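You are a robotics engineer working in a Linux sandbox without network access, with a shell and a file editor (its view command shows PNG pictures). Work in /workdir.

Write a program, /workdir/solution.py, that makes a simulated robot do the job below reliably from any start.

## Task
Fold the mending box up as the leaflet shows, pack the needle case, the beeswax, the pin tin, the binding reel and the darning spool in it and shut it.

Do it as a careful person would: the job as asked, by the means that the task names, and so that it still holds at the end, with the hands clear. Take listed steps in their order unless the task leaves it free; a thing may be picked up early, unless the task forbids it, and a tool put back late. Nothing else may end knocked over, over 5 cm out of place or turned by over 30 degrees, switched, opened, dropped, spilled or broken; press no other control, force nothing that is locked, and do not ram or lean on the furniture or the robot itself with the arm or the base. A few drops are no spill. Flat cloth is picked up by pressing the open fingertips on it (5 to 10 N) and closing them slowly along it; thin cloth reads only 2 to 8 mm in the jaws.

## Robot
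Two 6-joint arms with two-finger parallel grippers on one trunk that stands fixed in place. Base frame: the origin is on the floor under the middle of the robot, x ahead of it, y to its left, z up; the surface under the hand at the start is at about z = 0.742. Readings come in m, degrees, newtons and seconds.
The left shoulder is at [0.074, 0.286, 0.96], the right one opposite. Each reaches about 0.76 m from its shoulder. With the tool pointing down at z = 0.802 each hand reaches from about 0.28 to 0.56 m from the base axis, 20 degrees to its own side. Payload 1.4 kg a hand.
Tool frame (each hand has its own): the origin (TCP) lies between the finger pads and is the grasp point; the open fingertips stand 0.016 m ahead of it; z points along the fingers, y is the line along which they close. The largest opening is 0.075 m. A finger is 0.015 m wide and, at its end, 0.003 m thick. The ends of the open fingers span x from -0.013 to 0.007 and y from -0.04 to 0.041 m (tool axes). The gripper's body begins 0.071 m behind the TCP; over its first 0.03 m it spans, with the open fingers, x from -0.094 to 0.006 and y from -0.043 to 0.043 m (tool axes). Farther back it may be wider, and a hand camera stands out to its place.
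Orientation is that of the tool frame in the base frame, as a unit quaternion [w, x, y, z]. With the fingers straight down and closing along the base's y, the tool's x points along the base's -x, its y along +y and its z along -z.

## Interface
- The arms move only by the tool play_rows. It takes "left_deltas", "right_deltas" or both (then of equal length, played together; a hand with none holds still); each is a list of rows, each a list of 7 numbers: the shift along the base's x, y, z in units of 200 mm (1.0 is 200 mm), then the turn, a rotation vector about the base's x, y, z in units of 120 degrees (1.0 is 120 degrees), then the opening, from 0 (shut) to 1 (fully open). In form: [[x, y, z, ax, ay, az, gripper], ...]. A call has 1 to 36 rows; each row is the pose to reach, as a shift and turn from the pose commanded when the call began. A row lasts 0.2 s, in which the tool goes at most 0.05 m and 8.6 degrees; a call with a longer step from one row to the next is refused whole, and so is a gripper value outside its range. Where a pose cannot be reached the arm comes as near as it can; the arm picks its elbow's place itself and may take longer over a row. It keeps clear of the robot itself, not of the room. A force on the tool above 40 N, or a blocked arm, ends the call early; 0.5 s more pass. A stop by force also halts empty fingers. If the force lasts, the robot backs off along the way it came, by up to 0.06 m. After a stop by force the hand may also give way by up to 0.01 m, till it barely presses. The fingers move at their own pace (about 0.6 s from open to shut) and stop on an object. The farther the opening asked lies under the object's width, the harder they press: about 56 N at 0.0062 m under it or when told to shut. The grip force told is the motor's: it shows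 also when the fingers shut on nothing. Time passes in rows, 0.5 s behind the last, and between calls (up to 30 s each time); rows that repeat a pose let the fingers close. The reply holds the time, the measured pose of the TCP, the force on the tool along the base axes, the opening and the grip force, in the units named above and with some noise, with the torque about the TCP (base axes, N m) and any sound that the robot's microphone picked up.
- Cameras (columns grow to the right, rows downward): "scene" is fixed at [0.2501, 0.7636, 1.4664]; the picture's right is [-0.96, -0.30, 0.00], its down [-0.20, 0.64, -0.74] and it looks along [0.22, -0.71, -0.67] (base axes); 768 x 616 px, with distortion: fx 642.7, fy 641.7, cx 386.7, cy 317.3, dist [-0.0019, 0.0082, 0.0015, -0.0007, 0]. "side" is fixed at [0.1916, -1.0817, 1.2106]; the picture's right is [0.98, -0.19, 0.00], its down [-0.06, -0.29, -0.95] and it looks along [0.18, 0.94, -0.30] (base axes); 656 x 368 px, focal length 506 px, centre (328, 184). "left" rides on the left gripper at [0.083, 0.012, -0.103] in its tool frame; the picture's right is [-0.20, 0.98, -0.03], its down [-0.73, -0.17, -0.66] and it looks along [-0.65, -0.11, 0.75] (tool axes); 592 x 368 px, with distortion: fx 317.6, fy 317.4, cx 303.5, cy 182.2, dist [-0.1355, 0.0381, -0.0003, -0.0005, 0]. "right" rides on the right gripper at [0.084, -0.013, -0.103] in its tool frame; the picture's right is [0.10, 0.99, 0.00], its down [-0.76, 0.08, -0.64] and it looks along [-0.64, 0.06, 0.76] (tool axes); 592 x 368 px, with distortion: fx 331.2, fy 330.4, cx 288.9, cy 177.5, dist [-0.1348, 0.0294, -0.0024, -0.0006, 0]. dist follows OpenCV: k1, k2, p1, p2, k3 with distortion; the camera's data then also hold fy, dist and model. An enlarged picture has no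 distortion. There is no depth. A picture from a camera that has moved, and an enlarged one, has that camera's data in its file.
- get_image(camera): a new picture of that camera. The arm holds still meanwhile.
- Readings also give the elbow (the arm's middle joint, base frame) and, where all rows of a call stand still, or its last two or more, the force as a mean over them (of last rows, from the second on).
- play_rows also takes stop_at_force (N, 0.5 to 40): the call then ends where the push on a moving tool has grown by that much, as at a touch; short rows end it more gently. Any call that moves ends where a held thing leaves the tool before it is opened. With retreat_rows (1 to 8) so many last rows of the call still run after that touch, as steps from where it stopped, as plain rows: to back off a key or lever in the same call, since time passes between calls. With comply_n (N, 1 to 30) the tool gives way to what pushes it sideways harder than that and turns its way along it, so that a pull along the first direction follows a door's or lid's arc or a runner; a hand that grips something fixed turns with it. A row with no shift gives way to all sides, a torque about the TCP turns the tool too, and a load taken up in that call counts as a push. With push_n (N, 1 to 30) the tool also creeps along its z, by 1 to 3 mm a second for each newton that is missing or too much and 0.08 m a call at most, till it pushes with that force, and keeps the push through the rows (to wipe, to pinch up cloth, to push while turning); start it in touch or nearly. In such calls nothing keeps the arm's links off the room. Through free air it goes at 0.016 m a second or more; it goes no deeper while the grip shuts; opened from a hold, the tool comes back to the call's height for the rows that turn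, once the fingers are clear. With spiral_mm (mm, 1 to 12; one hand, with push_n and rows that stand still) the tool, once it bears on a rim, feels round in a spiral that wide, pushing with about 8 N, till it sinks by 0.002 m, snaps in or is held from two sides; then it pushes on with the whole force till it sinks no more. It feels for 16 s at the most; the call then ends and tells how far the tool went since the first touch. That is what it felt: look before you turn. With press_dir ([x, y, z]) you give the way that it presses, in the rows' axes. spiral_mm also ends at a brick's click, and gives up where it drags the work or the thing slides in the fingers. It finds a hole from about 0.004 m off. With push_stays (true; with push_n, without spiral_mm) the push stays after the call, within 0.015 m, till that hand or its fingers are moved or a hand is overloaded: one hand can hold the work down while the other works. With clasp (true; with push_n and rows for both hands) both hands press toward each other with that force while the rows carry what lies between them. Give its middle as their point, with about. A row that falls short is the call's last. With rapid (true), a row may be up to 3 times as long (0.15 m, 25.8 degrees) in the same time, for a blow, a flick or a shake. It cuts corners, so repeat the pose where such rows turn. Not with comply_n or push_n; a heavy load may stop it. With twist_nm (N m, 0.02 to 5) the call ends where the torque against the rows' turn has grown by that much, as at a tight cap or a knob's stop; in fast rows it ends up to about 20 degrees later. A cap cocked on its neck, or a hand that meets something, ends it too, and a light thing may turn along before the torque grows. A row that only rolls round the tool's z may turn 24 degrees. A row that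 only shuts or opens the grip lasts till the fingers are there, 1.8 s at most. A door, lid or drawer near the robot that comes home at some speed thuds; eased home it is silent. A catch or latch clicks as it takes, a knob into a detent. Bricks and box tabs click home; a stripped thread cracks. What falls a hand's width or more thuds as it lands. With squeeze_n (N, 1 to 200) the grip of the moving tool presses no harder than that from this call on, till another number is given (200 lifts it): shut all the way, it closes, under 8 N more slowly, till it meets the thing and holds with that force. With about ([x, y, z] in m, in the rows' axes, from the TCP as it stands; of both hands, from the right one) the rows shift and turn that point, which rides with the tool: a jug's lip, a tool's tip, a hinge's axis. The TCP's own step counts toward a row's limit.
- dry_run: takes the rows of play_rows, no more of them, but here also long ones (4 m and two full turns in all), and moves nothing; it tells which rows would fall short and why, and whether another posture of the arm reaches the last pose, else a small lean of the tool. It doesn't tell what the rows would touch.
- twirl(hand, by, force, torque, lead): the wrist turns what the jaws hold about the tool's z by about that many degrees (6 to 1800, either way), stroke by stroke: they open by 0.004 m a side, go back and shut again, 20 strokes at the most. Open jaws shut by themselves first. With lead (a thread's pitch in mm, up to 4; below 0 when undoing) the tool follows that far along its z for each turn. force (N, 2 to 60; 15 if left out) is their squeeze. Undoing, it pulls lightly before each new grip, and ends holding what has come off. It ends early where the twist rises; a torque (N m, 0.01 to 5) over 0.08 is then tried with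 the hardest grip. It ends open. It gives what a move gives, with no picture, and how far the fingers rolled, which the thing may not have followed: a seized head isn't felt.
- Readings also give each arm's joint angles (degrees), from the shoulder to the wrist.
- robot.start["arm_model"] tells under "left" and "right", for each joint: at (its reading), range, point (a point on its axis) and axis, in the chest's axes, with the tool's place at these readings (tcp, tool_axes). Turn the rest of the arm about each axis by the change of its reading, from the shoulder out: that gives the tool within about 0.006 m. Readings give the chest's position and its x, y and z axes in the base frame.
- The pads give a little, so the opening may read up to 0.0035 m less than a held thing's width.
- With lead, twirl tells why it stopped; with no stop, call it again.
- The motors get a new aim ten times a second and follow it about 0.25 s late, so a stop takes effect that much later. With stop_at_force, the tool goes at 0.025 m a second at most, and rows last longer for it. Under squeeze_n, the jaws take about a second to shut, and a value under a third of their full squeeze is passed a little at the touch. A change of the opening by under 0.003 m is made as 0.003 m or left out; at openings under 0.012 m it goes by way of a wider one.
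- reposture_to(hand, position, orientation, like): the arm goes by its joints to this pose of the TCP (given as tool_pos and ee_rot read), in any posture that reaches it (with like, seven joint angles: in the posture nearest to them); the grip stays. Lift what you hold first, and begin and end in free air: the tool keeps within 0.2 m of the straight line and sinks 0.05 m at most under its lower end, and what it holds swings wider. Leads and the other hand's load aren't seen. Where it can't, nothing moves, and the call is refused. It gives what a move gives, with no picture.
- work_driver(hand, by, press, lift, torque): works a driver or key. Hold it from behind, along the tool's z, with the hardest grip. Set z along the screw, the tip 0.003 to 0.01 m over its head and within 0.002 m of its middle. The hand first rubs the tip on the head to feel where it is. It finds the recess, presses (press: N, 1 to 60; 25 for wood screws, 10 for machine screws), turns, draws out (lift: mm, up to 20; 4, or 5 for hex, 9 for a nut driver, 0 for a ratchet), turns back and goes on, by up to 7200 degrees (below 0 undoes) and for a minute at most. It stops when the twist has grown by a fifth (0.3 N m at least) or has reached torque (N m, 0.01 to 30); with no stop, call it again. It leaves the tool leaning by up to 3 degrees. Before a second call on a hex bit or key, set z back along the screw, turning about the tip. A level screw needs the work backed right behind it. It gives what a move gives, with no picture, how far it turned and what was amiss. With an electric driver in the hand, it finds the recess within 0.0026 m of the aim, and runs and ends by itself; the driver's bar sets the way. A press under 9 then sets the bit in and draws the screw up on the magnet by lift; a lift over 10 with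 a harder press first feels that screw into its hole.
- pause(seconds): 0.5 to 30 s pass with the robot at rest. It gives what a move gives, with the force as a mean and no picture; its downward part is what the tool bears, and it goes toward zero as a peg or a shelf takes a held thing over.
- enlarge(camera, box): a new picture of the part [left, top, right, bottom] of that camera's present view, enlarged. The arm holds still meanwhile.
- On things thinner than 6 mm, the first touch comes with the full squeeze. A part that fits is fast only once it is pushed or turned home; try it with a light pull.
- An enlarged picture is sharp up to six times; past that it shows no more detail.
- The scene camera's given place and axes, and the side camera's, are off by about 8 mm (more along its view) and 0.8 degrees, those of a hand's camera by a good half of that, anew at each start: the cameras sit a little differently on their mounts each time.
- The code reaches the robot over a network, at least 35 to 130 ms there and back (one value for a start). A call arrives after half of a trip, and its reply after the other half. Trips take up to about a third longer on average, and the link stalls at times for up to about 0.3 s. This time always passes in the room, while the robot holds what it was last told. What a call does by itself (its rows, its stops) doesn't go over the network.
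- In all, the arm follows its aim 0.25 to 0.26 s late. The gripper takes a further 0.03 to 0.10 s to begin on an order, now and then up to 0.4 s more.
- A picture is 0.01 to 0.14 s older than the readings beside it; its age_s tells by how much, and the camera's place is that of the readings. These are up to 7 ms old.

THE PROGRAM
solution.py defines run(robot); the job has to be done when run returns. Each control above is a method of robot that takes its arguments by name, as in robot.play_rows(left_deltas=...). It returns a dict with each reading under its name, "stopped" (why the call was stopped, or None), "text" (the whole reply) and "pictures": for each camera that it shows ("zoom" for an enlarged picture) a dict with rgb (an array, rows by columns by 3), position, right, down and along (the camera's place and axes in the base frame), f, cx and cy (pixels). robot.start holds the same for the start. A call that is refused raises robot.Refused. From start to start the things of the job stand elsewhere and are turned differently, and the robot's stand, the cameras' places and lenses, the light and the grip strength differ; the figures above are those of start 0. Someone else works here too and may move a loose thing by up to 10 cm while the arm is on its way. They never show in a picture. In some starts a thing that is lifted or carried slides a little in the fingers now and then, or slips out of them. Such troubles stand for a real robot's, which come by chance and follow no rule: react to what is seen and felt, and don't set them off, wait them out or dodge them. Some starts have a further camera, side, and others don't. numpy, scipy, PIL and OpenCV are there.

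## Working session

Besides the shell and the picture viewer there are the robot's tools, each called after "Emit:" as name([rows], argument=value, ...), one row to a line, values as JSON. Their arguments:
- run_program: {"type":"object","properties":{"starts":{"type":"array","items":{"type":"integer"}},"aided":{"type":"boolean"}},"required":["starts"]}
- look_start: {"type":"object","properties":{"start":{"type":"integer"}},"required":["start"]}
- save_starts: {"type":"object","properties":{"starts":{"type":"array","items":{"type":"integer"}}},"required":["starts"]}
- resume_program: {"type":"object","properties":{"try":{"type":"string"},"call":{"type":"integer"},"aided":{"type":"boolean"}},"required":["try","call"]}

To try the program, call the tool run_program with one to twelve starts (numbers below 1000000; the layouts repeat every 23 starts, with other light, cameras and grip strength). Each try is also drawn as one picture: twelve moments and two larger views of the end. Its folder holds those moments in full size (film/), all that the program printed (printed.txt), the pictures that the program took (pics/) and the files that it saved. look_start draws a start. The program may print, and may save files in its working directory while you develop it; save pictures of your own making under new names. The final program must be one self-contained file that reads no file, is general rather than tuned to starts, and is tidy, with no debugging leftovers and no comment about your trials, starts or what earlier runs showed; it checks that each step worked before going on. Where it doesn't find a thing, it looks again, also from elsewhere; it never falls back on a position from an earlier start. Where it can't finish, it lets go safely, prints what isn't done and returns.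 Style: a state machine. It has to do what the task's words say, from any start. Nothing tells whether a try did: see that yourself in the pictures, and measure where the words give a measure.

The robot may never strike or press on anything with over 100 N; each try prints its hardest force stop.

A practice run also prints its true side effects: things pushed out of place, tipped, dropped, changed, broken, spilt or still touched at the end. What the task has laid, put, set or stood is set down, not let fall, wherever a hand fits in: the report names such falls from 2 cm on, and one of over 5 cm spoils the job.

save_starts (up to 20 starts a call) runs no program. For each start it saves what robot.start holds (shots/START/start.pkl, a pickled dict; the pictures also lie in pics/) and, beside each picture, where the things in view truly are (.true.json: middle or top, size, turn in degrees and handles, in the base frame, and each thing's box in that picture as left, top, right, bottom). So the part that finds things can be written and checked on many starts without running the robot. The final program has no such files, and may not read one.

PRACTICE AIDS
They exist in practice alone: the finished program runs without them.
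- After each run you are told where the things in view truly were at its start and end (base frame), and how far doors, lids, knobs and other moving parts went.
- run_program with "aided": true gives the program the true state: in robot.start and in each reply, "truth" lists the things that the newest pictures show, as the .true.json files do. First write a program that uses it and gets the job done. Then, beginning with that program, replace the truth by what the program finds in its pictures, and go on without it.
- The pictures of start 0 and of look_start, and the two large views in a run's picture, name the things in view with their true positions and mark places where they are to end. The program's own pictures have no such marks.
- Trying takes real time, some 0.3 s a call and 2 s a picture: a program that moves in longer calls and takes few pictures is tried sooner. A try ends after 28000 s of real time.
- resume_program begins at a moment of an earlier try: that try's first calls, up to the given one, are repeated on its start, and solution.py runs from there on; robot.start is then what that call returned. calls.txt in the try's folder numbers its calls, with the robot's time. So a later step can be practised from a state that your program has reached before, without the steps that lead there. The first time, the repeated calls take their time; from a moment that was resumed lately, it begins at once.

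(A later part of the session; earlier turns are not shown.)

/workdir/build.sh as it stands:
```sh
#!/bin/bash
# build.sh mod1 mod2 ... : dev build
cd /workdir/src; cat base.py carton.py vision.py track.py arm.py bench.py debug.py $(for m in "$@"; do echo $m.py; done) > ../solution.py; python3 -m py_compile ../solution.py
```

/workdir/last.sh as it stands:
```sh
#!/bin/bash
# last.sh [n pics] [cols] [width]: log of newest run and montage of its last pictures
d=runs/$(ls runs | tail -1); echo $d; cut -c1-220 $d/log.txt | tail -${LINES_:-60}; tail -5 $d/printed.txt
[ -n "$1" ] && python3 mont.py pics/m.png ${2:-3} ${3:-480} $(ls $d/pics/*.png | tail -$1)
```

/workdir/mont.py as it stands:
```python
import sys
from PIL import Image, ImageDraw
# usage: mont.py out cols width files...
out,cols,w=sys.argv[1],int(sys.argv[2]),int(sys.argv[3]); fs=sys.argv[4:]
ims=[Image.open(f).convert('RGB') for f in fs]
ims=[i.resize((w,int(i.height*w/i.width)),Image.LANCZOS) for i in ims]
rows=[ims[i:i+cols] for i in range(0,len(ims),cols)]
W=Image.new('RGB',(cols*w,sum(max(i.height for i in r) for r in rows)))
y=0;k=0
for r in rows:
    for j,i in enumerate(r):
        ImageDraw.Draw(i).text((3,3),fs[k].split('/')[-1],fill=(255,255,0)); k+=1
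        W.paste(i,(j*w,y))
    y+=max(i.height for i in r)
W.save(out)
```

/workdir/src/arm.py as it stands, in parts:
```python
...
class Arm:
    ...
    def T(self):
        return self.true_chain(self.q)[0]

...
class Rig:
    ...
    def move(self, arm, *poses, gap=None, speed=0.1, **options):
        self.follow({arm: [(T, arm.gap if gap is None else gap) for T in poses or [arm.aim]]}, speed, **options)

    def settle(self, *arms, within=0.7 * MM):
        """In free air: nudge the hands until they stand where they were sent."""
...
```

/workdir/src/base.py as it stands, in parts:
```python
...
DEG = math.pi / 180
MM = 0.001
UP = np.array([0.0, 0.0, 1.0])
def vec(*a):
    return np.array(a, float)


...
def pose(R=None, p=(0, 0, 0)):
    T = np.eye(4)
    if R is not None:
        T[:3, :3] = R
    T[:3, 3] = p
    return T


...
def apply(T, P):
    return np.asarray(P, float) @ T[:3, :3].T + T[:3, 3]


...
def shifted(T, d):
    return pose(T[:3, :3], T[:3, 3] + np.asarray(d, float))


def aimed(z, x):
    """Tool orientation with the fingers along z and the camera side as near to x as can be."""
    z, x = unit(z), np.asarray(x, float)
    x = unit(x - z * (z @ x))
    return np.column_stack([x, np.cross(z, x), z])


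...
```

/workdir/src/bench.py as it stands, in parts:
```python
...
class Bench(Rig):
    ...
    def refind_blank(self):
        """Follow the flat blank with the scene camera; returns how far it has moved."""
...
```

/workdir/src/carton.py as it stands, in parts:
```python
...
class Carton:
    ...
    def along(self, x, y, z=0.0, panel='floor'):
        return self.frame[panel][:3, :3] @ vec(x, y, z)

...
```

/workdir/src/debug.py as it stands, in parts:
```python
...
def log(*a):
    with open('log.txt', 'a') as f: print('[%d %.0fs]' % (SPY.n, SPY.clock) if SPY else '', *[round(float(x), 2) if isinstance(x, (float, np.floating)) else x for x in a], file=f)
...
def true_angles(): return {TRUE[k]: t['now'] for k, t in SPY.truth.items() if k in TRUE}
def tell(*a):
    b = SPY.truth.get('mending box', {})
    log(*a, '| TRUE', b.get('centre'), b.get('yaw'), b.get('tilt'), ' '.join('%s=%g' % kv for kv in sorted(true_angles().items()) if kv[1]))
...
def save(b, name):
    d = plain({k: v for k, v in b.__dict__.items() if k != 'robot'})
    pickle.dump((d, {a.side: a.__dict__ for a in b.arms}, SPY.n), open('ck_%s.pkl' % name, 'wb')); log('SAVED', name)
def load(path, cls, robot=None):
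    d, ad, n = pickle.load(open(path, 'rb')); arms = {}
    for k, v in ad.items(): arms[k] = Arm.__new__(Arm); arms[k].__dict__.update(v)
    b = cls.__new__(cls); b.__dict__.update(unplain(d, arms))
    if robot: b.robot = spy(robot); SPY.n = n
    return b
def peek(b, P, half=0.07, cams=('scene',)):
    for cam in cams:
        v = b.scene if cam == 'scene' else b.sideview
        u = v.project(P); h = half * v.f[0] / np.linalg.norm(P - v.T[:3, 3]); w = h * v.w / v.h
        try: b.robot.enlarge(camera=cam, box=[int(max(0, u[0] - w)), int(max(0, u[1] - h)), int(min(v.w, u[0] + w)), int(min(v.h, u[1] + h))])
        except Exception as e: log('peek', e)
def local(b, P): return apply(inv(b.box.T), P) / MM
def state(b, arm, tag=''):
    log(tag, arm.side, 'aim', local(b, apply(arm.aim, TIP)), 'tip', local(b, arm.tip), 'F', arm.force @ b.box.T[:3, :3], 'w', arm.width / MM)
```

View /workdir/pics/m.png

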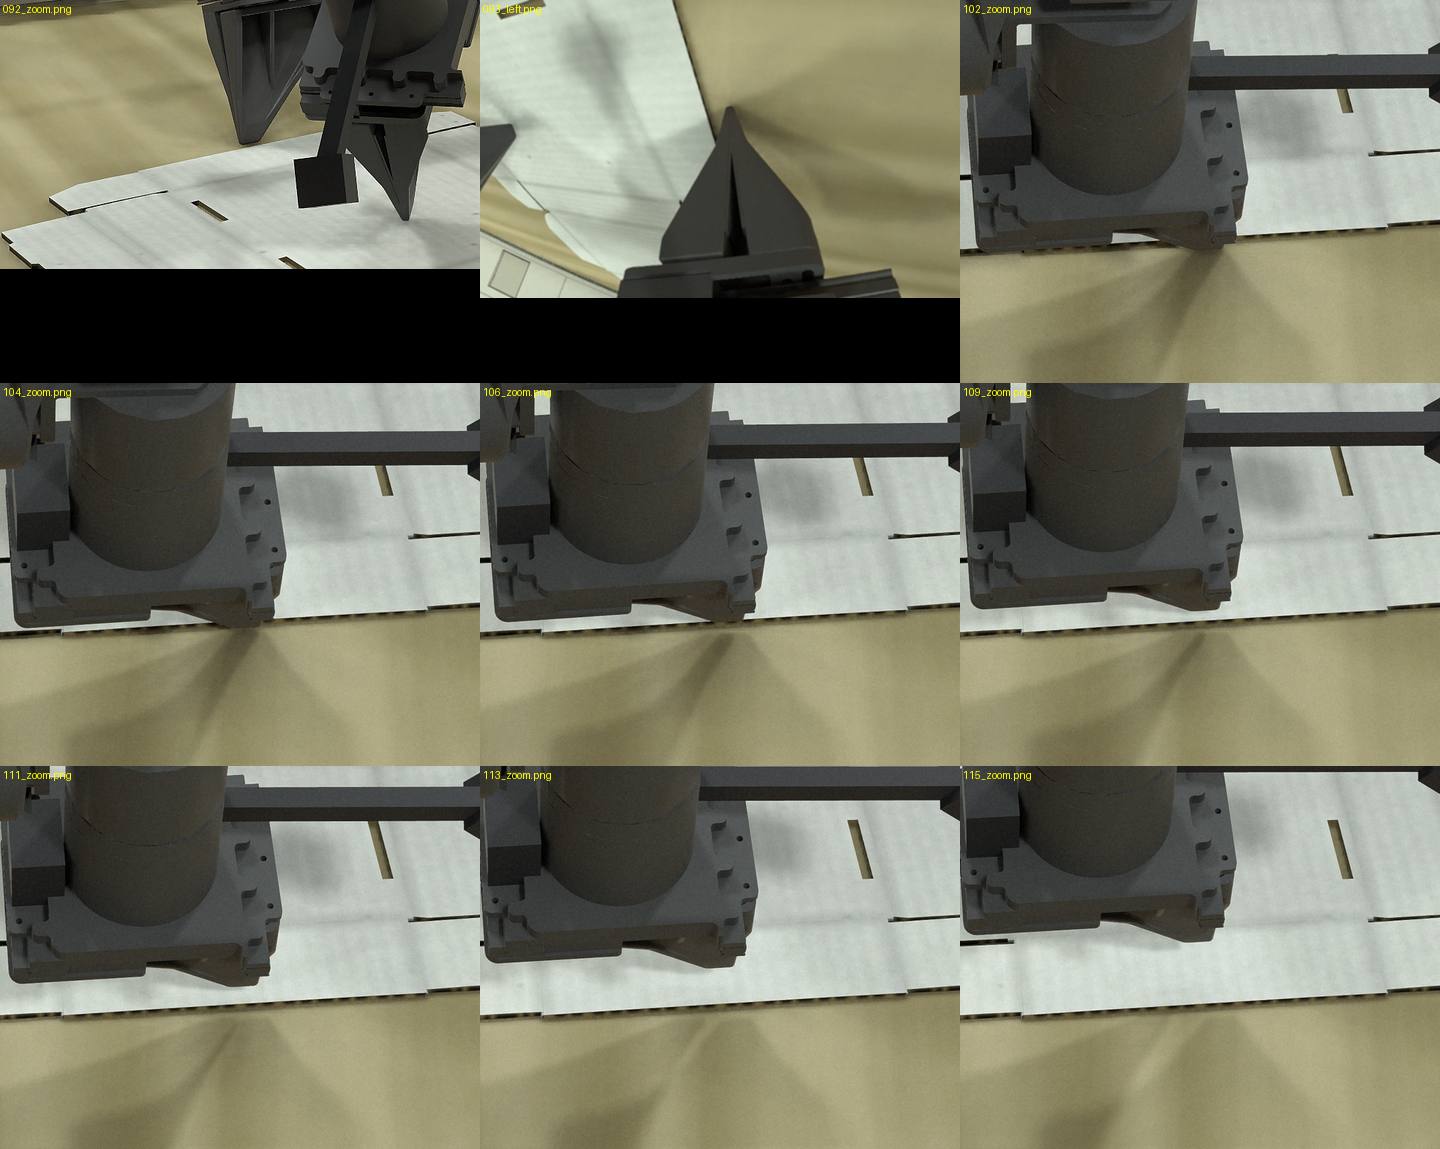

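```bash
cd /workdir && cat > src/e.py <<'EOF'

def run(robot):
    b = load('/workdir/runs/011_start15/ck_b.pkl', Bench, robot)
    box, L, R = b.box, b.left, b.right
    for gap, tilt, push in ((0, 17, 14), (0.03, 10, 14), (0.03, 30, 14), (0.03, 30, 8), (0, 40, 14), (0.03, 50, 14)):
        RL = aimed(-UP + math.tan(tilt * DEG) * box.along(1, 0), box.along(0, -1))
        m = -np.sign(RL[:, 1] @ box.along(1, 0))
        pad = vec(0, m * gap / 2 if gap else -m * 0.003, 0.016)
        at = lambda x, z: pose(RL, box.at(x, 0, z) - RL @ pad)
        where = lambda tag: log(tag, 'aim', local(b, apply(L.aim, pad)), 'is', local(b, apply(L.T, pad)), 'F', L.force @ box.T[:3, :3], 'w', L.width / MM)
        log('== gap, tilt, push', gap, tilt, push)
        z0 = -1.5 + (3 if gap else 6) * math.sin(tilt * DEG)
        b.move(L, at(-145, 25), at(-142, 8), gap=gap); b.settle(L)
        b.move(L, at(-142, z0 - 3), speed=0.03); where('down')
        b.move(L, at(-135 + push, z0 - 3), speed=0.02); where('in')
        r = 43.4 - push
        b.move(L, *[at(-91.5 - r * math.cos(a * DEG), z0 + 43 * math.sin(a * DEG)) for a in (0, 10, 20)], speed=0.02); where('up')
        peek(b, box.at(-120, 0, 10), 0.05, ('side',)); tell()
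        b.move(L, at(-150, 20))
    save(b, 'b')
EOF
./build.sh e
```

```text
(no output)
```

Emit:
resume_program(try="011_start15", call=95, aided=true)

```text
start 15: the program ran to its end; ended at 173 s after 56 calls; force stops 0; side effects: pb box is still touched; picture: runs/012_start15/film.png
truly, at the start (base frame, m): mending box middle [0.429, 0.131, 0.738], turned -84.0 degrees; needle case middle [0.561, -0.161, 0.755], turned -140.0 degrees; mending box inside top [0.431, 0.131, 0.74], turned -84.0 degrees; beeswax middle [0.521, -0.253, 0.755], turned -96.0 degrees; pin tin middle [0.437, -0.237, 0.756], turned -166.0 degrees; binding reel middle [0.414, -0.116, 0.756], turned 93.0 degrees; darning spool middle [0.47, -0.139, 0.76], turned 156.0 degrees; notions board middle [0.486, -0.185, 0.741], turned 50.0 degrees; mending box inner wall middle [0.282, 0.115, 0.738], turned to 0.0 degrees (shut 90.0, open 0.0); mending box wall top middle [0.307, 0.117, 0.738], turned to -0.0 degrees (shut 90.0, open 0.0); mending box front wall middle [0.331, 0.12, 0.738], turned to -0.0 degrees (shut 90.0, open 0.0); mending box right front ear middle [0.342, 0.008, 0.738], turned to -0.0 degrees (shut 90.0, open 0.0); mending box left front ear middle [0.317, 0.232, 0.738], turned to -0.0 degrees (shut 90.0, open 0.0); mending box right side middle [0.442, 0.019, 0.738], turned to 0.0 degrees (shut 90.0, open 0.0); mending box left side middle [0.416, 0.244, 0.738], turned to 0.0 degrees (shut 90.0, open 0.0); mending box back wall middle [0.527, 0.142, 0.738], turned to -0.0 degrees (shut 90.0, open 0.0)
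truly, at the end (base frame, m): mending box middle [0.437, 0.131, 0.739], turned -83.0 degrees; needle case middle [0.561, -0.161, 0.755], turned -140.0 degrees; mending box inside top [0.439, 0.131, 0.74], turned -83.0 degrees; beeswax middle [0.521, -0.253, 0.755], turned -96.0 degrees; pin tin middle [0.437, -0.237, 0.756], turned -166.0 degrees; binding reel middle [0.414, -0.116, 0.756], turned 93.0 degrees; darning spool middle [0.47, -0.139, 0.76], turned 156.0 degrees; mending box left side middle [0.423, 0.243, 0.739], turned to 0.5 degrees (shut 90.0, open 0.0); mending box right side middle [0.45, 0.018, 0.739], turned to 0.0 degrees (shut 90.0, open 0.0); mending box front wall middle [0.339, 0.119, 0.739], turned to 0.0 degrees (shut 90.0, open 0.0); mending box back wall middle [0.534, 0.142, 0.738], turned to -0.0 degrees (shut 90.0, open 0.0); mending box left back ear middle [0.52, 0.254, 0.739], turned to 0.0 degrees (shut 90.0, open 0.0); mending box left front ear middle [0.324, 0.231, 0.739], turned to 0.0 degrees (shut 90.0, open 0.0); mending box wall top middle [0.315, 0.116, 0.739], turned to -0.0 degrees (shut 90.0, open 0.0); mending box right back ear middle [0.547, 0.03, 0.739], turned to 0.0 degrees (shut 90.0, open 0.0); mending box right front ear middle [0.351, 0.007, 0.739], turned to 0.0 degrees (shut 90.0, open 0.0)
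truly, parts that move: mending box inner wall turns from 90 (shut) to 0 (open) degrees: 0 at the start, 0 to 0 on the way, -0 at the end; mending box wall top turns from 90 (shut) to 0 (open) degrees: -0 at the start, -0 to -0 on the way, -0 at the end; mending box front wall turns from 90 (shut) to 0 (open) degrees: -0 at the start, -0 to -0 on the way, 0 at the end; mending box right front ear turns from 90 (shut) to 0 (open) degrees: -0 at the start, -0 to -0 on the way, 0 at the end; mending box left front ear turns from 90 (shut) to 0 (open) degrees: -0 at the start, -0 to -0 on the way, 0 at the end; mending box right side turns from 90 (shut) to 0 (open) degrees: 0 at the start, 0 to 0 on the way, 0 at the end; mending box left side turns from 90 (shut) to 0 (open) degrees: 0 at the start, 0 to 0.9 on the way, 0.5 at the end; mending box back wall turns from 90 (shut) to 0 (open) degrees: -0 at the start, -0 to -0 on the way, -0 at the end
```

```bash
cd /workdir && ./last.sh 6
```

```text
runs/012_start15
[95 0s] == gap, tilt, push 0 17 14
[101 121s] down aim [-142.     -0.     -2.75] is [-141.42   -0.45   -0.03] F [-1.24 -2.08  3.4 ] w 0.0
[102 123s] in aim [-121.     -0.     -2.75] is [-135.71    1.05    0.1 ] F [-4.74  0.83  6.4 ] w 0.0
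[103 124s] up aim [-119.13   -0.     14.96] is [-121.08    4.03   15.82] F [-0.32  0.74 -1.6 ] w 0.0
[104 124s] | TRUE [0.435, 0.135, 0.738] -84.0 0 
[105 126s] == gap, tilt, push 0.03 10 14
[111 131s] down aim [-142.     -0.     -3.98] is [-140.67    0.82   -0.63] F [-0.22 -0.18  3.8 ] w 30.0
[112 133s] in aim [-121.     -0.     -3.98] is [-130.76    0.4    -0.74] F [-3.8 -2.5  3.6] w 30.2
[113 135s] up aim [-119.13   -0.     13.73] is [-121.25    2.49   14.28] F [-0.09 -0.8  -1.6 ] w 30.0
[114 135s] | TRUE [0.435, 0.135, 0.738] -84.0 0 sideL=0.9
[115 136s] == gap, tilt, push 0.03 30 14
[118 139s] down aim [-142.   -0.   -3.] is [-141.74    0.03   -0.04] F [-1.82  0.81  4.2 ] w 29.8
[119 141s] in aim [-121.     -0.01   -3.  ] is [-130.07    1.41    0.69] F [-3.31  0.97  3.2 ] w 30.0
[120 143s] up aim [-119.13   -0.     14.71] is [-120.17    0.62   13.48] F [-0.44  4.17 -1.7 ] w 30.0
[121 143s] | TRUE [0.436, 0.133, 0.738] -83.0 0 sideL=0.8
[122 144s] == gap, tilt, push 0.03 30 8
[127 148s] down aim [-142.   -0.   -3.] is [-143.1     0.88    0.15] F [ 0.57 -1.17  4.  ] w 29.8
[128 150s] in aim [-127.     -0.01   -3.  ] is [-133.18    1.62    0.33] F [-2.71 -2.62  4.2 ] w 30.0
[129 152s] up aim [-124.77   -0.     14.71] is [-127.49    1.37   13.15] F [-0.29 -0.77 -0.7 ] w 30.0
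[130 152s] | TRUE [0.436, 0.133, 0.738] -83.0 0 sideL=0.7
[131 153s] == gap, tilt, push 0 40 14
[137 158s] down aim [-142.     -0.     -0.64] is [-142.5     1.21    2.07] F [-0.63 -2.04  2.8 ] w 0.0
[138 160s] in aim [-121.     -0.     -0.64] is [-128.36    3.86    2.2 ] F [-4.34  0.78  2.1 ] w 0.0
[139 162s] up aim [-119.13   -0.     17.06] is [-120.82   -1.74   15.08] F [-1.52  4.4  -2.  ] w 0.0
[140 162s] | TRUE [0.436, 0.133, 0.738] -83.0 0 sideL=0.6
[141 163s] == gap, tilt, push 0.03 50 14
[147 168s] down aim [-142.    -0.    -2.2] is [-141.54    0.71    1.27] F [-0.84 -0.31  2.5 ] w 30.0
[148 170s] in aim [-121.    -0.    -2.2] is [-128.      1.59    1.45] F [-3.14  1.66  2.2 ] w 30.0
[149 172s] up aim [-119.13   -0.     15.51] is [-119.66   -3.15   14.44] F [ 0.18 -2.03 -0.2 ] w 30.0
[150 172s] | TRUE [0.437, 0.131, 0.738] -83.0 0 sideL=0.5
[151 173s] SAVED b
```

View /workdir/pics/m.png

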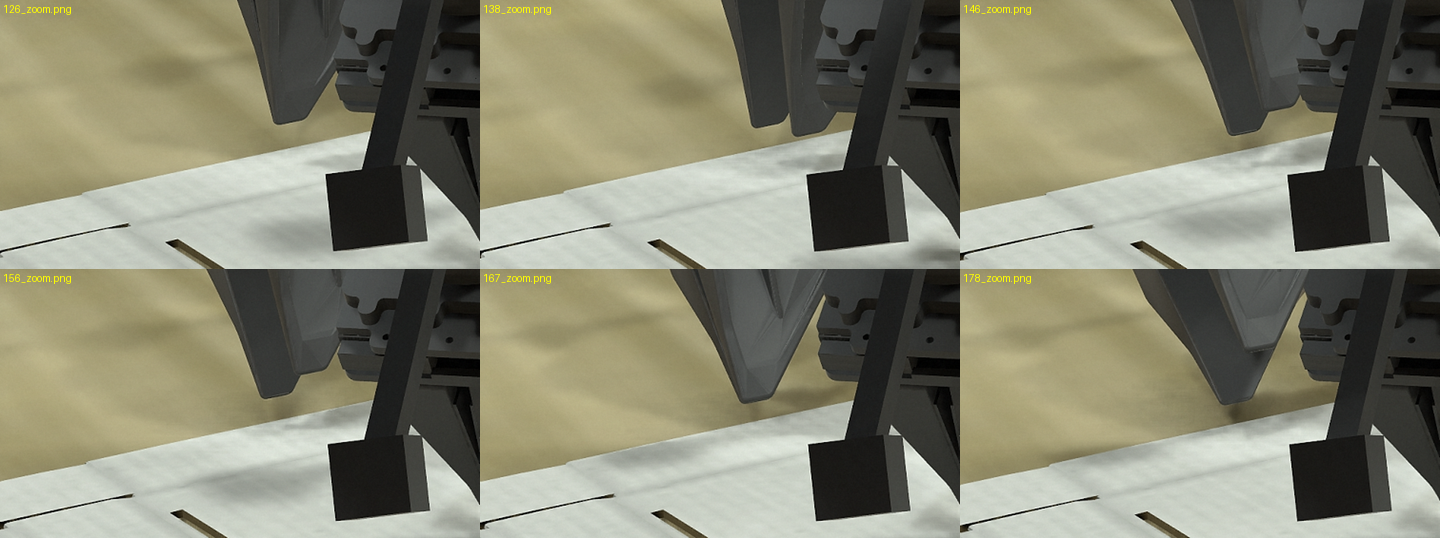

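```bash
cd /workdir && cat > src/e.py <<'EOF'

def run(robot):
    b = load('/workdir/runs/012_start15/ck_b.pkl', Bench, robot)
    box, L, R = b.box, b.left, b.right
    b.move(R, shifted(R.aim, -UP * 0.02)); state(b, R)
    for gap, tilt, push, steps in ((0.03, 4, 28, 1), (0.03, 4, 28, 0), (0.03, 15, 28, 0)):
        log(b.refind_blank()); box = b.box
        RL = aimed(-UP + math.tan(tilt * DEG) * box.along(1, 0), box.along(0, -1))
        m = -np.sign(RL[:, 1] @ box.along(1, 0))
        pad = vec(0, m * gap / 2 if gap else -m * 0.003, 0.016)
        at = lambda x, z: pose(RL, box.at(x, 0, z) - RL @ pad)
        where = lambda tag: log(tag, 'aim', local(b, apply(L.aim, pad)), 'is', local(b, apply(L.T, pad)), 'F', L.force @ box.T[:3, :3], 'w', L.width / MM)
        log('== gap, tilt, push', gap, tilt, push)
        z0 = -1.5 + (3 if gap else 6) * math.sin(tilt * DEG)
        b.move(L, at(-145, 25), at(-142, 8), gap=gap); b.settle(L)
        b.move(L, at(-142, z0 - 3), speed=0.03); where('down')
        b.move(L, at(-135 + push, z0 - 3), speed=0.02); where('in')
        r = 43.4 - push
        if steps:
            for z in (0, 2, 4, 6, 8, 11, 15):
                b.move(L, at(-135 + push, z0 + z)); where('up')
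                b.robot.enlarge(camera='left', box=[220, 70, 400, 182]); peek(b, box.at(-120, 0, 10), 0.05, ('side',)); tell()
        else:
            b.move(L, *[at(-91.5 - r * math.cos(a * DEG), z0 + 43 * math.sin(a * DEG)) for a in (0, 10, 20, 30)], speed=0.1); where('up')
            peek(b, box.at(-120, 0, 10), 0.05, ('side',)); tell()
        b.move(L, at(-150, 20))
        peek(b, box.at(-120, 0, 10), 0.05, ('side',)); tell()
        if true_angles().get('sideL', 0) > 5: break
    save(b, 'b')
EOF
./build.sh e
```

```text
(no output)
```

Emit:
resume_program(try="012_start15", call=151, aided=true)

```text
start 15: the program ran to its end; ended at 212 s after 53 calls; force stops 0; side effects: pb box is still touched; picture: runs/013_start15/film.png
truly, at the start (base frame, m): mending box middle [0.429, 0.131, 0.738], turned -84.0 degrees; needle case middle [0.561, -0.161, 0.755], turned -140.0 degrees; mending box inside top [0.431, 0.131, 0.74], turned -84.0 degrees; beeswax middle [0.521, -0.253, 0.755], turned -96.0 degrees; pin tin middle [0.437, -0.237, 0.756], turned -166.0 degrees; binding reel middle [0.414, -0.116, 0.756], turned 93.0 degrees; darning spool middle [0.47, -0.139, 0.76], turned 156.0 degrees; notions board middle [0.486, -0.185, 0.741], turned 50.0 degrees; mending box inner wall middle [0.282, 0.115, 0.738], turned to 0.0 degrees (shut 90.0, open 0.0); mending box wall top middle [0.307, 0.117, 0.738], turned to -0.0 degrees (shut 90.0, open 0.0); mending box front wall middle [0.331, 0.12, 0.738], turned to -0.0 degrees (shut 90.0, open 0.0); mending box right front ear middle [0.342, 0.008, 0.738], turned to -0.0 degrees (shut 90.0, open 0.0); mending box left front ear middle [0.317, 0.232, 0.738], turned to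 -0.0 degrees (shut 90.0, open 0.0); mending box right side middle [0.442, 0.019, 0.738], turned to 0.0 degrees (shut 90.0, open 0.0); mending box left side middle [0.416, 0.244, 0.738], turned to 0.0 degrees (shut 90.0, open 0.0); mending box back wall middle [0.527, 0.142, 0.738], turned to -0.0 degrees (shut 90.0, open 0.0)
truly, at the end (base frame, m): mending box middle [0.444, 0.138, 0.738], turned -83.0 degrees; needle case middle [0.561, -0.161, 0.755], turned -140.0 degrees; mending box inside top [0.446, 0.138, 0.74], turned -83.0 degrees; beeswax middle [0.521, -0.253, 0.755], turned -96.0 degrees; pin tin middle [0.437, -0.237, 0.756], turned -166.0 degrees; binding reel middle [0.414, -0.116, 0.756], turned 93.0 degrees; darning spool middle [0.47, -0.139, 0.76], turned 156.0 degrees; mending box left side middle [0.431, 0.251, 0.738], turned to 0.0 degrees (shut 90.0, open 0.0); mending box right side middle [0.457, 0.026, 0.739], turned to 0.0 degrees (shut 90.0, open 0.0); mending box back wall middle [0.541, 0.15, 0.738], turned to 0.0 degrees (shut 90.0, open 0.0); mending box front wall middle [0.346, 0.127, 0.739], turned to 0.0 degrees (shut 90.0, open 0.0); mending box left back ear middle [0.528, 0.262, 0.739], turned to 0.0 degrees (shut 90.0, open 0.0); mending box left front ear middle [0.331, 0.239, 0.739], turned to 0.0 degrees (shut 90.0, open 0.0); mending box wall top middle [0.322, 0.124, 0.739], turned to -0.0 degrees (shut 90.0, open 0.0); mending box right back ear middle [0.554, 0.038, 0.739], turned to 0.0 degrees (shut 90.0, open 0.0); mending box right front ear middle [0.357, 0.014, 0.739], turned to 0.0 degrees (shut 90.0, open 0.0)
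truly, parts that move: mending box inner wall turns from 90 (shut) to 0 (open) degrees: 0 at the start, 0 to 0 on the way, 0 at the end; mending box wall top turns from 90 (shut) to 0 (open) degrees: -0 at the start, -0 to -0 on the way, -0 at the end; mending box front wall turns from 90 (shut) to 0 (open) degrees: -0 at the start, -0 to -0 on the way, 0 at the end; mending box right front ear turns from 90 (shut) to 0 (open) degrees: -0 at the start, -0 to -0 on the way, 0 at the end; mending box left front ear turns from 90 (shut) to 0 (open) degrees: -0 at the start, -0 to -0 on the way, 0 at the end; mending box right side turns from 90 (shut) to 0 (open) degrees: 0 at the start, 0 to 0 on the way, 0 at the end; mending box left side turns from 90 (shut) to 0 (open) degrees: 0 at the start, 0 to 0.9 on the way, 0 at the end; mending box back wall turns from 90 (shut) to 0 (open) degrees: -0 at the start, -0 to -0 on the way, 0 at the end
```

```bash
cd /workdir && ./last.sh 16 4 380
```

```text
runs/013_start15
[152 174s]  right aim [ 31.77  -2.31 -34.  ] tip [17.82 15.77  4.41] F [ 1.98 -3.04  9.1 ] w 0.0
[153 174s] 0.01
[153 174s] == gap, tilt, push 0.03 4 28
[157 179s] down aim [-142.     -0.     -4.29] is [-140.87    1.14   -0.49] F [-0.96 -3.01  2.2 ] w 30.0
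[158 182s] in aim [-107.     -0.     -4.29] is [-115.29    0.63    1.79] F [-1.52 -0.93  2.3 ] w 30.0
[159 183s] up aim [-107.     -0.01   -1.29] is [-110.55    1.28    2.26] F [-1.75 -2.01  0.1 ] w 30.0
[161 183s] | TRUE [0.443, 0.138, 0.738] -83.0 0 
[162 184s] up aim [-107.     -0.01    0.71] is [-110.5     1.45    2.53] F [ 0.8   2.52 -0.7 ] w 30.0
[164 184s] | TRUE [0.443, 0.138, 0.738] -83.0 0 
[165 185s] up aim [-107.     -0.01    2.71] is [-109.4     1.93    4.08] F [ 0.42  2.67 -1.1 ] w 30.0
[167 185s] | TRUE [0.443, 0.138, 0.738] -83.0 0 
[168 186s] up aim [-107.     -0.01    4.71] is [-109.77    1.26    4.77] F [-0.17 -0.58 -1.7 ] w 30.0
[170 186s] | TRUE [0.443, 0.138, 0.738] -83.0 0 
[171 187s] up aim [-107.     -0.01    6.71] is [-108.82    1.75    7.76] F [ 0.6   0.84 -1.4 ] w 30.0
[173 187s] | TRUE [0.443, 0.138, 0.738] -83.0 0 
[174 188s] up aim [-107.     -0.01    9.71] is [-108.29    2.12   10.84] F [ 0.9   4.22 -2.2 ] w 30.0
[176 188s] | TRUE [0.443, 0.138, 0.738] -83.0 0 
[177 189s] up aim [-107.     -0.02   13.71] is [-107.98    2.17   14.62] F [-0.53 -4.47 -0.1 ] w 30.0
[179 189s] | TRUE [0.443, 0.138, 0.738] -83.0 0 
[181 190s] | TRUE [0.443, 0.138, 0.738] -83.0 0 
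[182 190s] 0.0
[182 190s] == gap, tilt, push 0.03 4 28
[188 196s] down aim [-142.     -0.     -4.29] is [-141.78    1.07   -0.26] F [ 0.22 -1.54  1.4 ] w 30.0
[189 199s] in aim [-107.     -0.     -4.29] is [-114.71   -0.25    1.8 ] F [-1.68 -2.32  1.8 ] w 30.0
[190 200s] up aim [-104.84    0.     20.21] is [-104.48    3.45   21.76] F [ 0.32  0.97 -1.5 ] w 30.0
[191 200s] | TRUE [0.444, 0.138, 0.738] -83.0 0 
[193 201s] | TRUE [0.444, 0.138, 0.738] -83.0 0 
[194 201s] 0.0
[194 201s] == gap, tilt, push 0.03 15 28
[199 206s] down aim [-142.     -0.     -3.72] is [-141.75    0.84   -0.68] F [-0.76 -1.32  2.2 ] w 30.0
[200 209s] in aim [-107.     -0.     -3.72] is [-131.04    0.45   -0.48] F [-5.54 -0.85  3.8 ] w 30.4
[201 210s] up aim [-104.84   -0.     20.78] is [-109.04   -0.58   19.67] F [ 0.96  3.01 -1.6 ] w 30.0
[202 210s] | TRUE [0.444, 0.138, 0.738] -83.0 0 
[204 211s] | TRUE [0.444, 0.138, 0.738] -83.0 0 
[204 211s] SAVED b
```

View /workdir/pics/m.png

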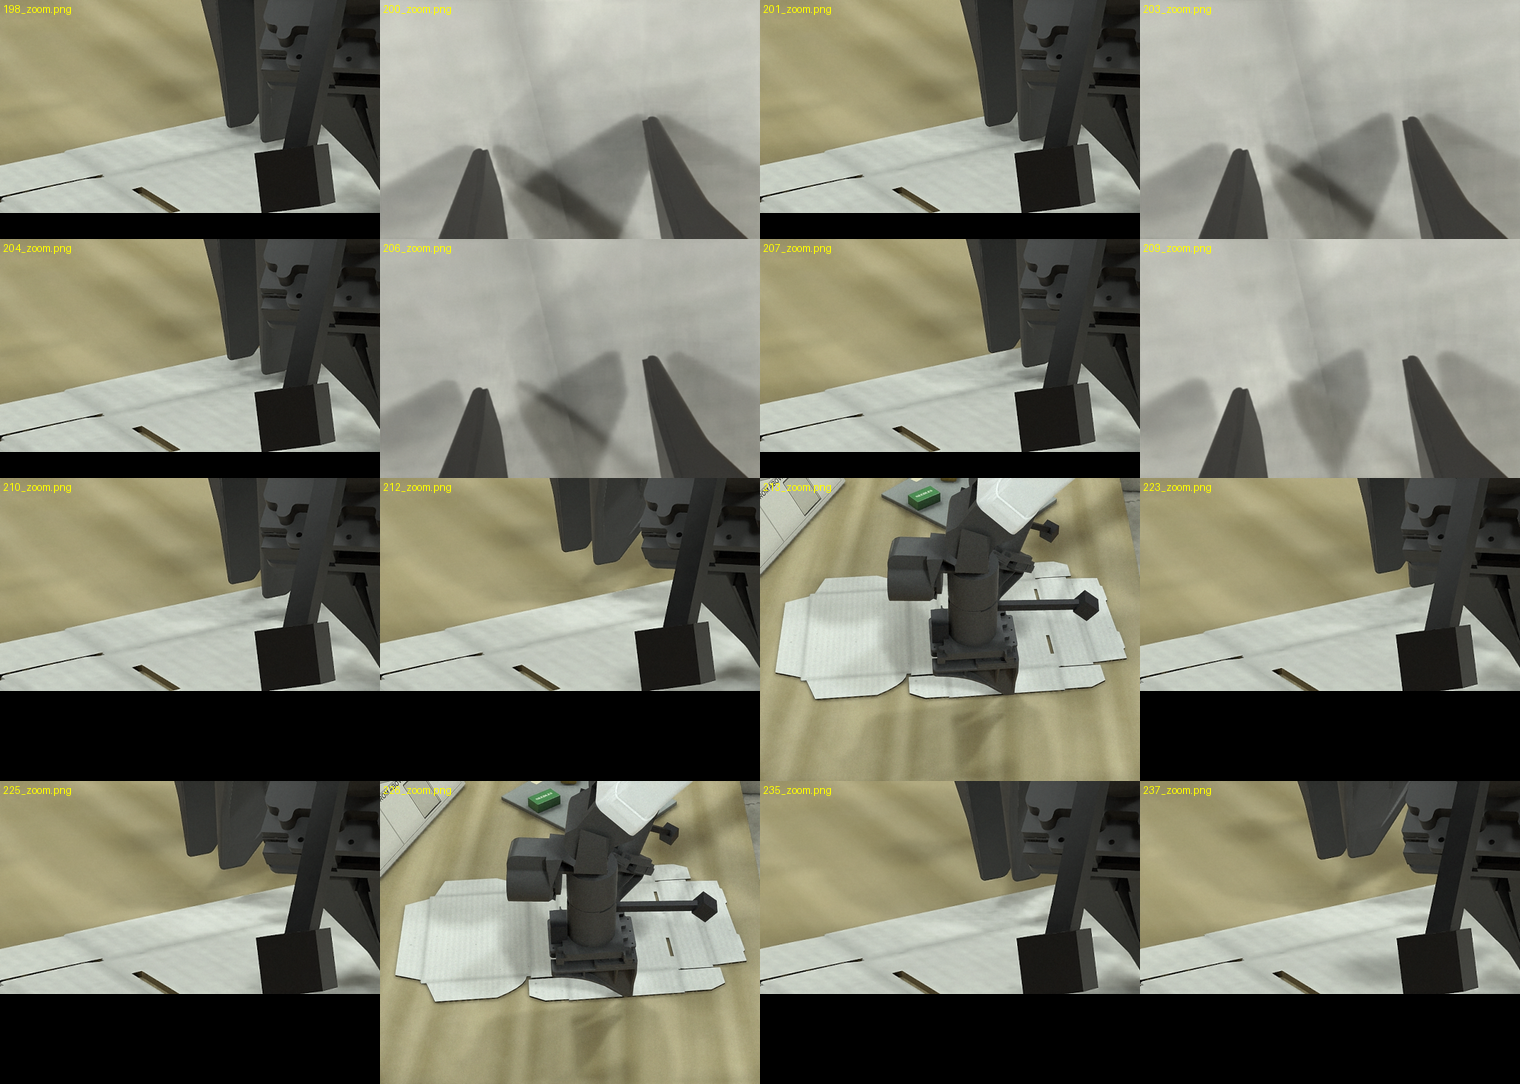

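```bash
cd /workdir && cat > src/e.py <<'EOF'

def run(robot):
    b = load('/workdir/runs/013_start15/ck_b.pkl', Bench, robot)
    box, L, R = b.box, b.left, b.right
    for gap, tilt, push, steps in ((0.03, 15, 24, 1), (0.03, 25, 24, 1), (0.03, 12, 14, 1)):
        log(b.refind_blank()); box = b.box
        RL = aimed(-UP + math.tan(tilt * DEG) * box.along(1, 0), box.along(0, -1))
        m = -np.sign(RL[:, 1] @ box.along(1, 0))
        pad = vec(0, m * gap / 2 if gap else -m * 0.003, 0.016)
        at = lambda x, z: pose(RL, box.at(x, 0, z) - RL @ pad)
        where = lambda tag: log(tag, 'aim', local(b, apply(L.aim, pad)), 'is', local(b, apply(L.T, pad)), 'F', L.force @ box.T[:3, :3], 'w', L.width / MM, true_angles().get('sideL'))
        log('== gap, tilt, push', gap, tilt, push)
        z0 = -1.5 + (3 if gap else 6) * math.sin(tilt * DEG)
        b.move(L, at(-145, 25), at(-142, 8), gap=gap); b.settle(L)
        b.move(L, at(-142, z0 - 3), speed=0.03); where('down')
        b.move(L, at(-135 + push, z0 - 3), speed=0.02); where('in')
        for z in (-2, -1, 0, 1, 2, 3, 4, 5, 6, 7, 8, 10, 12):
            b.move(L, at(-135 + push, z0 + z))
            b.robot.enlarge(camera='left', box=[296, 95, 396, 157]); where('up')
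            if local(b, apply(L.T, pad))[0] > -139 + push: break
        b.move(L, at(-150, 20))
        peek(b, box.at(-120, 0, 10), 0.05, ('side',)); tell()
        if true_angles().get('sideL', 0) > 5: break
    save(b, 'b')
EOF
./build.sh e
```

```text
(no output)
```

Emit:
resume_program(try="013_start15", call=204, aided=true)

```text
start 15: the program ran to its end; ended at 269 s after 96 calls; force stops 0; side effects: pb box is still touched; picture: runs/014_start15/film.png
truly, at the start (base frame, m): mending box middle [0.429, 0.131, 0.738], turned -84.0 degrees; needle case middle [0.561, -0.161, 0.755], turned -140.0 degrees; mending box inside top [0.431, 0.131, 0.74], turned -84.0 degrees; beeswax middle [0.521, -0.253, 0.755], turned -96.0 degrees; pin tin middle [0.437, -0.237, 0.756], turned -166.0 degrees; binding reel middle [0.414, -0.116, 0.756], turned 93.0 degrees; darning spool middle [0.47, -0.139, 0.76], turned 156.0 degrees; notions board middle [0.486, -0.185, 0.741], turned 50.0 degrees; mending box inner wall middle [0.282, 0.115, 0.738], turned to 0.0 degrees (shut 90.0, open 0.0); mending box wall top middle [0.307, 0.117, 0.738], turned to -0.0 degrees (shut 90.0, open 0.0); mending box front wall middle [0.331, 0.12, 0.738], turned to -0.0 degrees (shut 90.0, open 0.0); mending box right front ear middle [0.342, 0.008, 0.738], turned to -0.0 degrees (shut 90.0, open 0.0); mending box left front ear middle [0.317, 0.232, 0.738], turned to -0.0 degrees (shut 90.0, open 0.0); mending box right side middle [0.442, 0.019, 0.738], turned to 0.0 degrees (shut 90.0, open 0.0); mending box left side middle [0.416, 0.244, 0.738], turned to 0.0 degrees (shut 90.0, open 0.0); mending box back wall middle [0.527, 0.142, 0.738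], turned to -0.0 degrees (shut 90.0, open 0.0)
truly, at the end (base frame, m): mending box middle [0.445, 0.139, 0.738], turned -83.0 degrees; needle case middle [0.561, -0.161, 0.755], turned -140.0 degrees; mending box inside top [0.446, 0.139, 0.74], turned -83.0 degrees; beeswax middle [0.521, -0.253, 0.755], turned -96.0 degrees; pin tin middle [0.437, -0.237, 0.756], turned -166.0 degrees; binding reel middle [0.414, -0.116, 0.756], turned 93.0 degrees; darning spool middle [0.47, -0.139, 0.76], turned 156.0 degrees; mending box left side middle [0.431, 0.251, 0.739], turned to 1.0 degrees (shut 90.0, open 0.0); mending box right side middle [0.458, 0.026, 0.739], turned to 0.0 degrees (shut 90.0, open 0.0); mending box back wall middle [0.542, 0.15, 0.738], turned to 0.0 degrees (shut 90.0, open 0.0); mending box front wall middle [0.347, 0.127, 0.739], turned to 0.0 degrees (shut 90.0, open 0.0); mending box left back ear middle [0.528, 0.262, 0.739], turned to 0.0 degrees (shut 90.0, open 0.0); mending box left front ear middle [0.332, 0.239, 0.739], turned to 0.0 degrees (shut 90.0, open 0.0); mending box wall top middle [0.322, 0.124, 0.739], turned to -0.0 degrees (shut 90.0, open 0.0); mending box right back ear middle [0.555, 0.038, 0.739], turned to 0.0 degrees (shut 90.0, open 0.0); mending box right front ear middle [0.358, 0.015, 0.739], turned to 0.0 degrees (shut 90.0, open 0.0)
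truly, parts that move: mending box inner wall turns from 90 (shut) to 0 (open) degrees: 0 at the start, 0 to 0 on the way, 0 at the end; mending box wall top turns from 90 (shut) to 0 (open) degrees: -0 at the start, -0 to -0 on the way, -0 at the end; mending box front wall turns from 90 (shut) to 0 (open) degrees: -0 at the start, -0 to -0 on the way, 0 at the end; mending box right front ear turns from 90 (shut) to 0 (open) degrees: -0 at the start, -0 to -0 on the way, 0 at the end; mending box left front ear turns from 90 (shut) to 0 (open) degrees: -0 at the start, -0 to -0 on the way, 0 at the end; mending box right side turns from 90 (shut) to 0 (open) degrees: 0 at the start, 0 to 0 on the way, 0 at the end; mending box left side turns from 90 (shut) to 0 (open) degrees: 0 at the start, 0 to 5.5 on the way, 1 at the end; mending box back wall turns from 90 (shut) to 0 (open) degrees: -0 at the start, -0 to -0 on the way, 0 at the end
```

```bash
cd /workdir && ./last.sh; d=runs/$(ls runs | tail -1); python3 mont.py pics/m.png 3 500 $(ls $d/pics/*.png | tail -n +3 | head -9)
```

```text
runs/014_start15
[205 0s] 0.0
[205 0s] == gap, tilt, push 0.03 15 24
[207 214s] down aim [-142.     -0.     -3.72] is [-143.28    0.48   -0.76] F [-1.1 -4.2  4.7] w 30.0 0.0
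[208 216s] in aim [-111.     -0.     -3.72] is [-131.41    1.79   -0.52] F [-4.04 -0.12  4.7 ] w 30.2 -0.0
[210 217s] up aim [-111.     -0.     -2.72] is [-131.41    1.79   -0.42] F [-4.87 -0.33  3.3 ] w 30.2 -0.0
[212 218s] up aim [-111.     -0.     -1.72] is [-131.41    1.79   -0.02] F [-4.41 -1.49  0.4 ] w 30.2 0.0
[214 219s] up aim [-111.     -0.     -0.72] is [-131.41    1.79   -0.12] F [-4.51 -1.48 -0.2 ] w 30.2 0.0
[216 220s] up aim [-111.     -0.      0.28] is [-131.32    2.      0.12] F [-3.5   6.16 -1.5 ] w 30.4 -0.0
[218 221s] up aim [-111.     -0.      1.28] is [-131.15    1.78    0.02] F [-3.66  2.25  0.3 ] w 30.4 -0.0
[220 222s] up aim [-111.     -0.      2.28] is [-131.24    1.79    0.02] F [-4.26  2.32 -1.  ] w 30.4 -0.0
[222 223s] up aim [-111.     -0.      3.28] is [-131.24    1.79   -0.08] F [-4.3   1.92 -0.9 ] w 30.4 -0.0
[224 224s] up aim [-111.     -0.      4.28] is [-131.25    1.69    0.22] F [-3.36  0.5   0.3 ] w 30.4 0.1
[226 225s] up aim [-111.     -0.      5.28] is [-131.25    1.69    0.12] F [-4.92  0.99 -0.6 ] w 30.4 0.1
[228 226s] up aim [-111.     -0.      6.28] is [-131.46    1.61    0.81] F [-3.96  0.57 -1.7 ] w 30.4 1.0
[230 226s] up aim [-111.     -0.      7.28] is [-131.16    1.67    2.3 ] F [-3.48  0.41 -0.8 ] w 30.4 2.8
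[232 227s] up aim [-111.     -0.01    9.28] is [-131.36    1.58    3.3 ] F [-3.74  1.55 -3.  ] w 30.4 3.8
[234 228s] up aim [-111.     -0.01   11.28] is [-131.18    1.46    4.69] F [-3.11  0.07 -2.5 ] w 30.2 5.5
[236 230s] | TRUE [0.444, 0.138, 0.738] -83.0 0 sideL=0.6
[237 230s] 0.0
[237 230s] == gap, tilt, push 0.03 25 24
[243 236s] down aim [-142.     -0.     -3.23] is [-141.73    1.19    0.12] F [-1.19  0.14  3.6 ] w 30.0 0.6
[244 238s] in aim [-111.     -0.     -3.23] is [-131.44    2.75    0.01] F [-6.55  0.78  5.8 ] w 30.2 0.4
[246 239s] up aim [-111.     -0.     -2.23] is [-131.43    2.75    0.15] F [-6.29 -0.35  3.2 ] w 30.4 0.4
[248 240s] up aim [-111.     -0.     -1.23] is [-131.43    2.76    0.34] F [-5.7   0.38  2.9 ] w 30.4 0.4
[250 241s] up aim [-111.     -0.     -0.23] is [-131.43    2.76    0.34] F [-5.37 -0.26  1.7 ] w 30.4 0.4
[252 242s] up aim [-111.     -0.      0.77] is [-131.43    2.76    0.34] F [-5.93  0.11  1.6 ] w 30.4 0.4
[254 242s] up aim [-111.     -0.      1.77] is [-131.43    2.75    0.45] F [-5.67 -0.23  0.8 ] w 30.4 0.4
[256 243s] up aim [-111.     -0.      2.77] is [-131.33    2.74    0.54] F [-5.78 -0.32  0.4 ] w 30.4 0.4
[258 244s] up aim [-111.     -0.      3.77] is [-131.33    2.74    0.54] F [-5.06  0.61  0.3 ] w 30.4 0.4
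[260 245s] up aim [-111.     -0.      4.77] is [-131.82    2.8     0.74] F [-4.66 -1.05 -0.7 ] w 30.4 0.4
[262 246s] up aim [-111.     -0.      5.77] is [-131.68    2.82    0.71] F [-4.4  -0.58  1.4 ] w 30.4 0.3
[264 247s] up aim [-111.     -0.      6.77] is [-131.69    2.71    1.01] F [-4.42  2.64 -1.1 ] w 30.4 0.5
[266 248s] up aim [-111.     -0.      7.77] is [-131.7     2.61    1.31] F [-4.38  1.23 -1.3 ] w 30.4 0.9
[268 249s] up aim [-111.     -0.01    9.77] is [-131.52    2.47    2.7 ] F [-3.96 -1.14 -1.2 ] w 30.4 2.9
[270 250s] up aim [-111.     -0.01   11.77] is [-131.51    2.56    3.59] F [-4.15 -0.21 -2.8 ] w 30.4 3.8
[272 252s] | TRUE [0.444, 0.139, 0.738] -83.0 0 sideL=0.9
[273 252s] 0.0
[273 252s] == gap, tilt, push 0.03 12 14
[279 258s] down aim [-142.     -0.     -3.88] is [-141.22    2.53   -0.13] F [-0.61 -0.03  0.4 ] w 30.0 0.9
[280 260s] in aim [-121.     -0.     -3.88] is [-131.99    2.48   -0.4 ] F [-3.51 -1.59  1.9 ] w 30.2 -0.0
[282 260s] up aim [-121.     -0.     -2.88] is [-132.01    2.46    0.15] F [-3.17 -2.04  0.2 ] w 30.2 0.2
[284 261s] up aim [-121.     -0.     -1.88] is [-132.01    2.46    0.05] F [-2.89 -0.56  1.1 ] w 30.2 0.2
[286 262s] up aim [-121.     -0.     -0.88] is [-132.3     2.48    0.75] F [-3.67  0.44 -1.3 ] w 30.2 0.4
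[288 263s] up aim [-121.     -0.      0.12] is [-132.31    2.38    0.55] F [-3.34 -0.1  -1.6 ] w 30.2 0.4
[290 264s] up aim [-121.     -0.      1.12] is [-132.31    2.38    1.24] F [-2.92  0.05 -1.7 ] w 30.2 1.2
[292 265s] up aim [-121.     -0.      2.12] is [-132.28    2.57    2.44] F [-2.81 -4.09 -0.6 ] w 30.2 3.4
[294 266s] up aim [-121.     -0.      3.12] is [-132.32    2.26    3.23] F [-3.06 -0.34 -1.8 ] w 30.2 4.0
[296 267s] up aim [-121.     -0.      4.12] is [-132.2     2.46    3.53] F [-1.41  1.68 -2.9 ] w 30.2 4.0
[298 268s] up aim [-121.     -0.      5.12] is [-124.53    1.17    5.53] F [-0.56 -0.44 -1.4 ] w 30.0 1.0
[300 269s] | TRUE [0.445, 0.139, 0.738] -83.0 0 sideL=1
[300 269s] SAVED b
```

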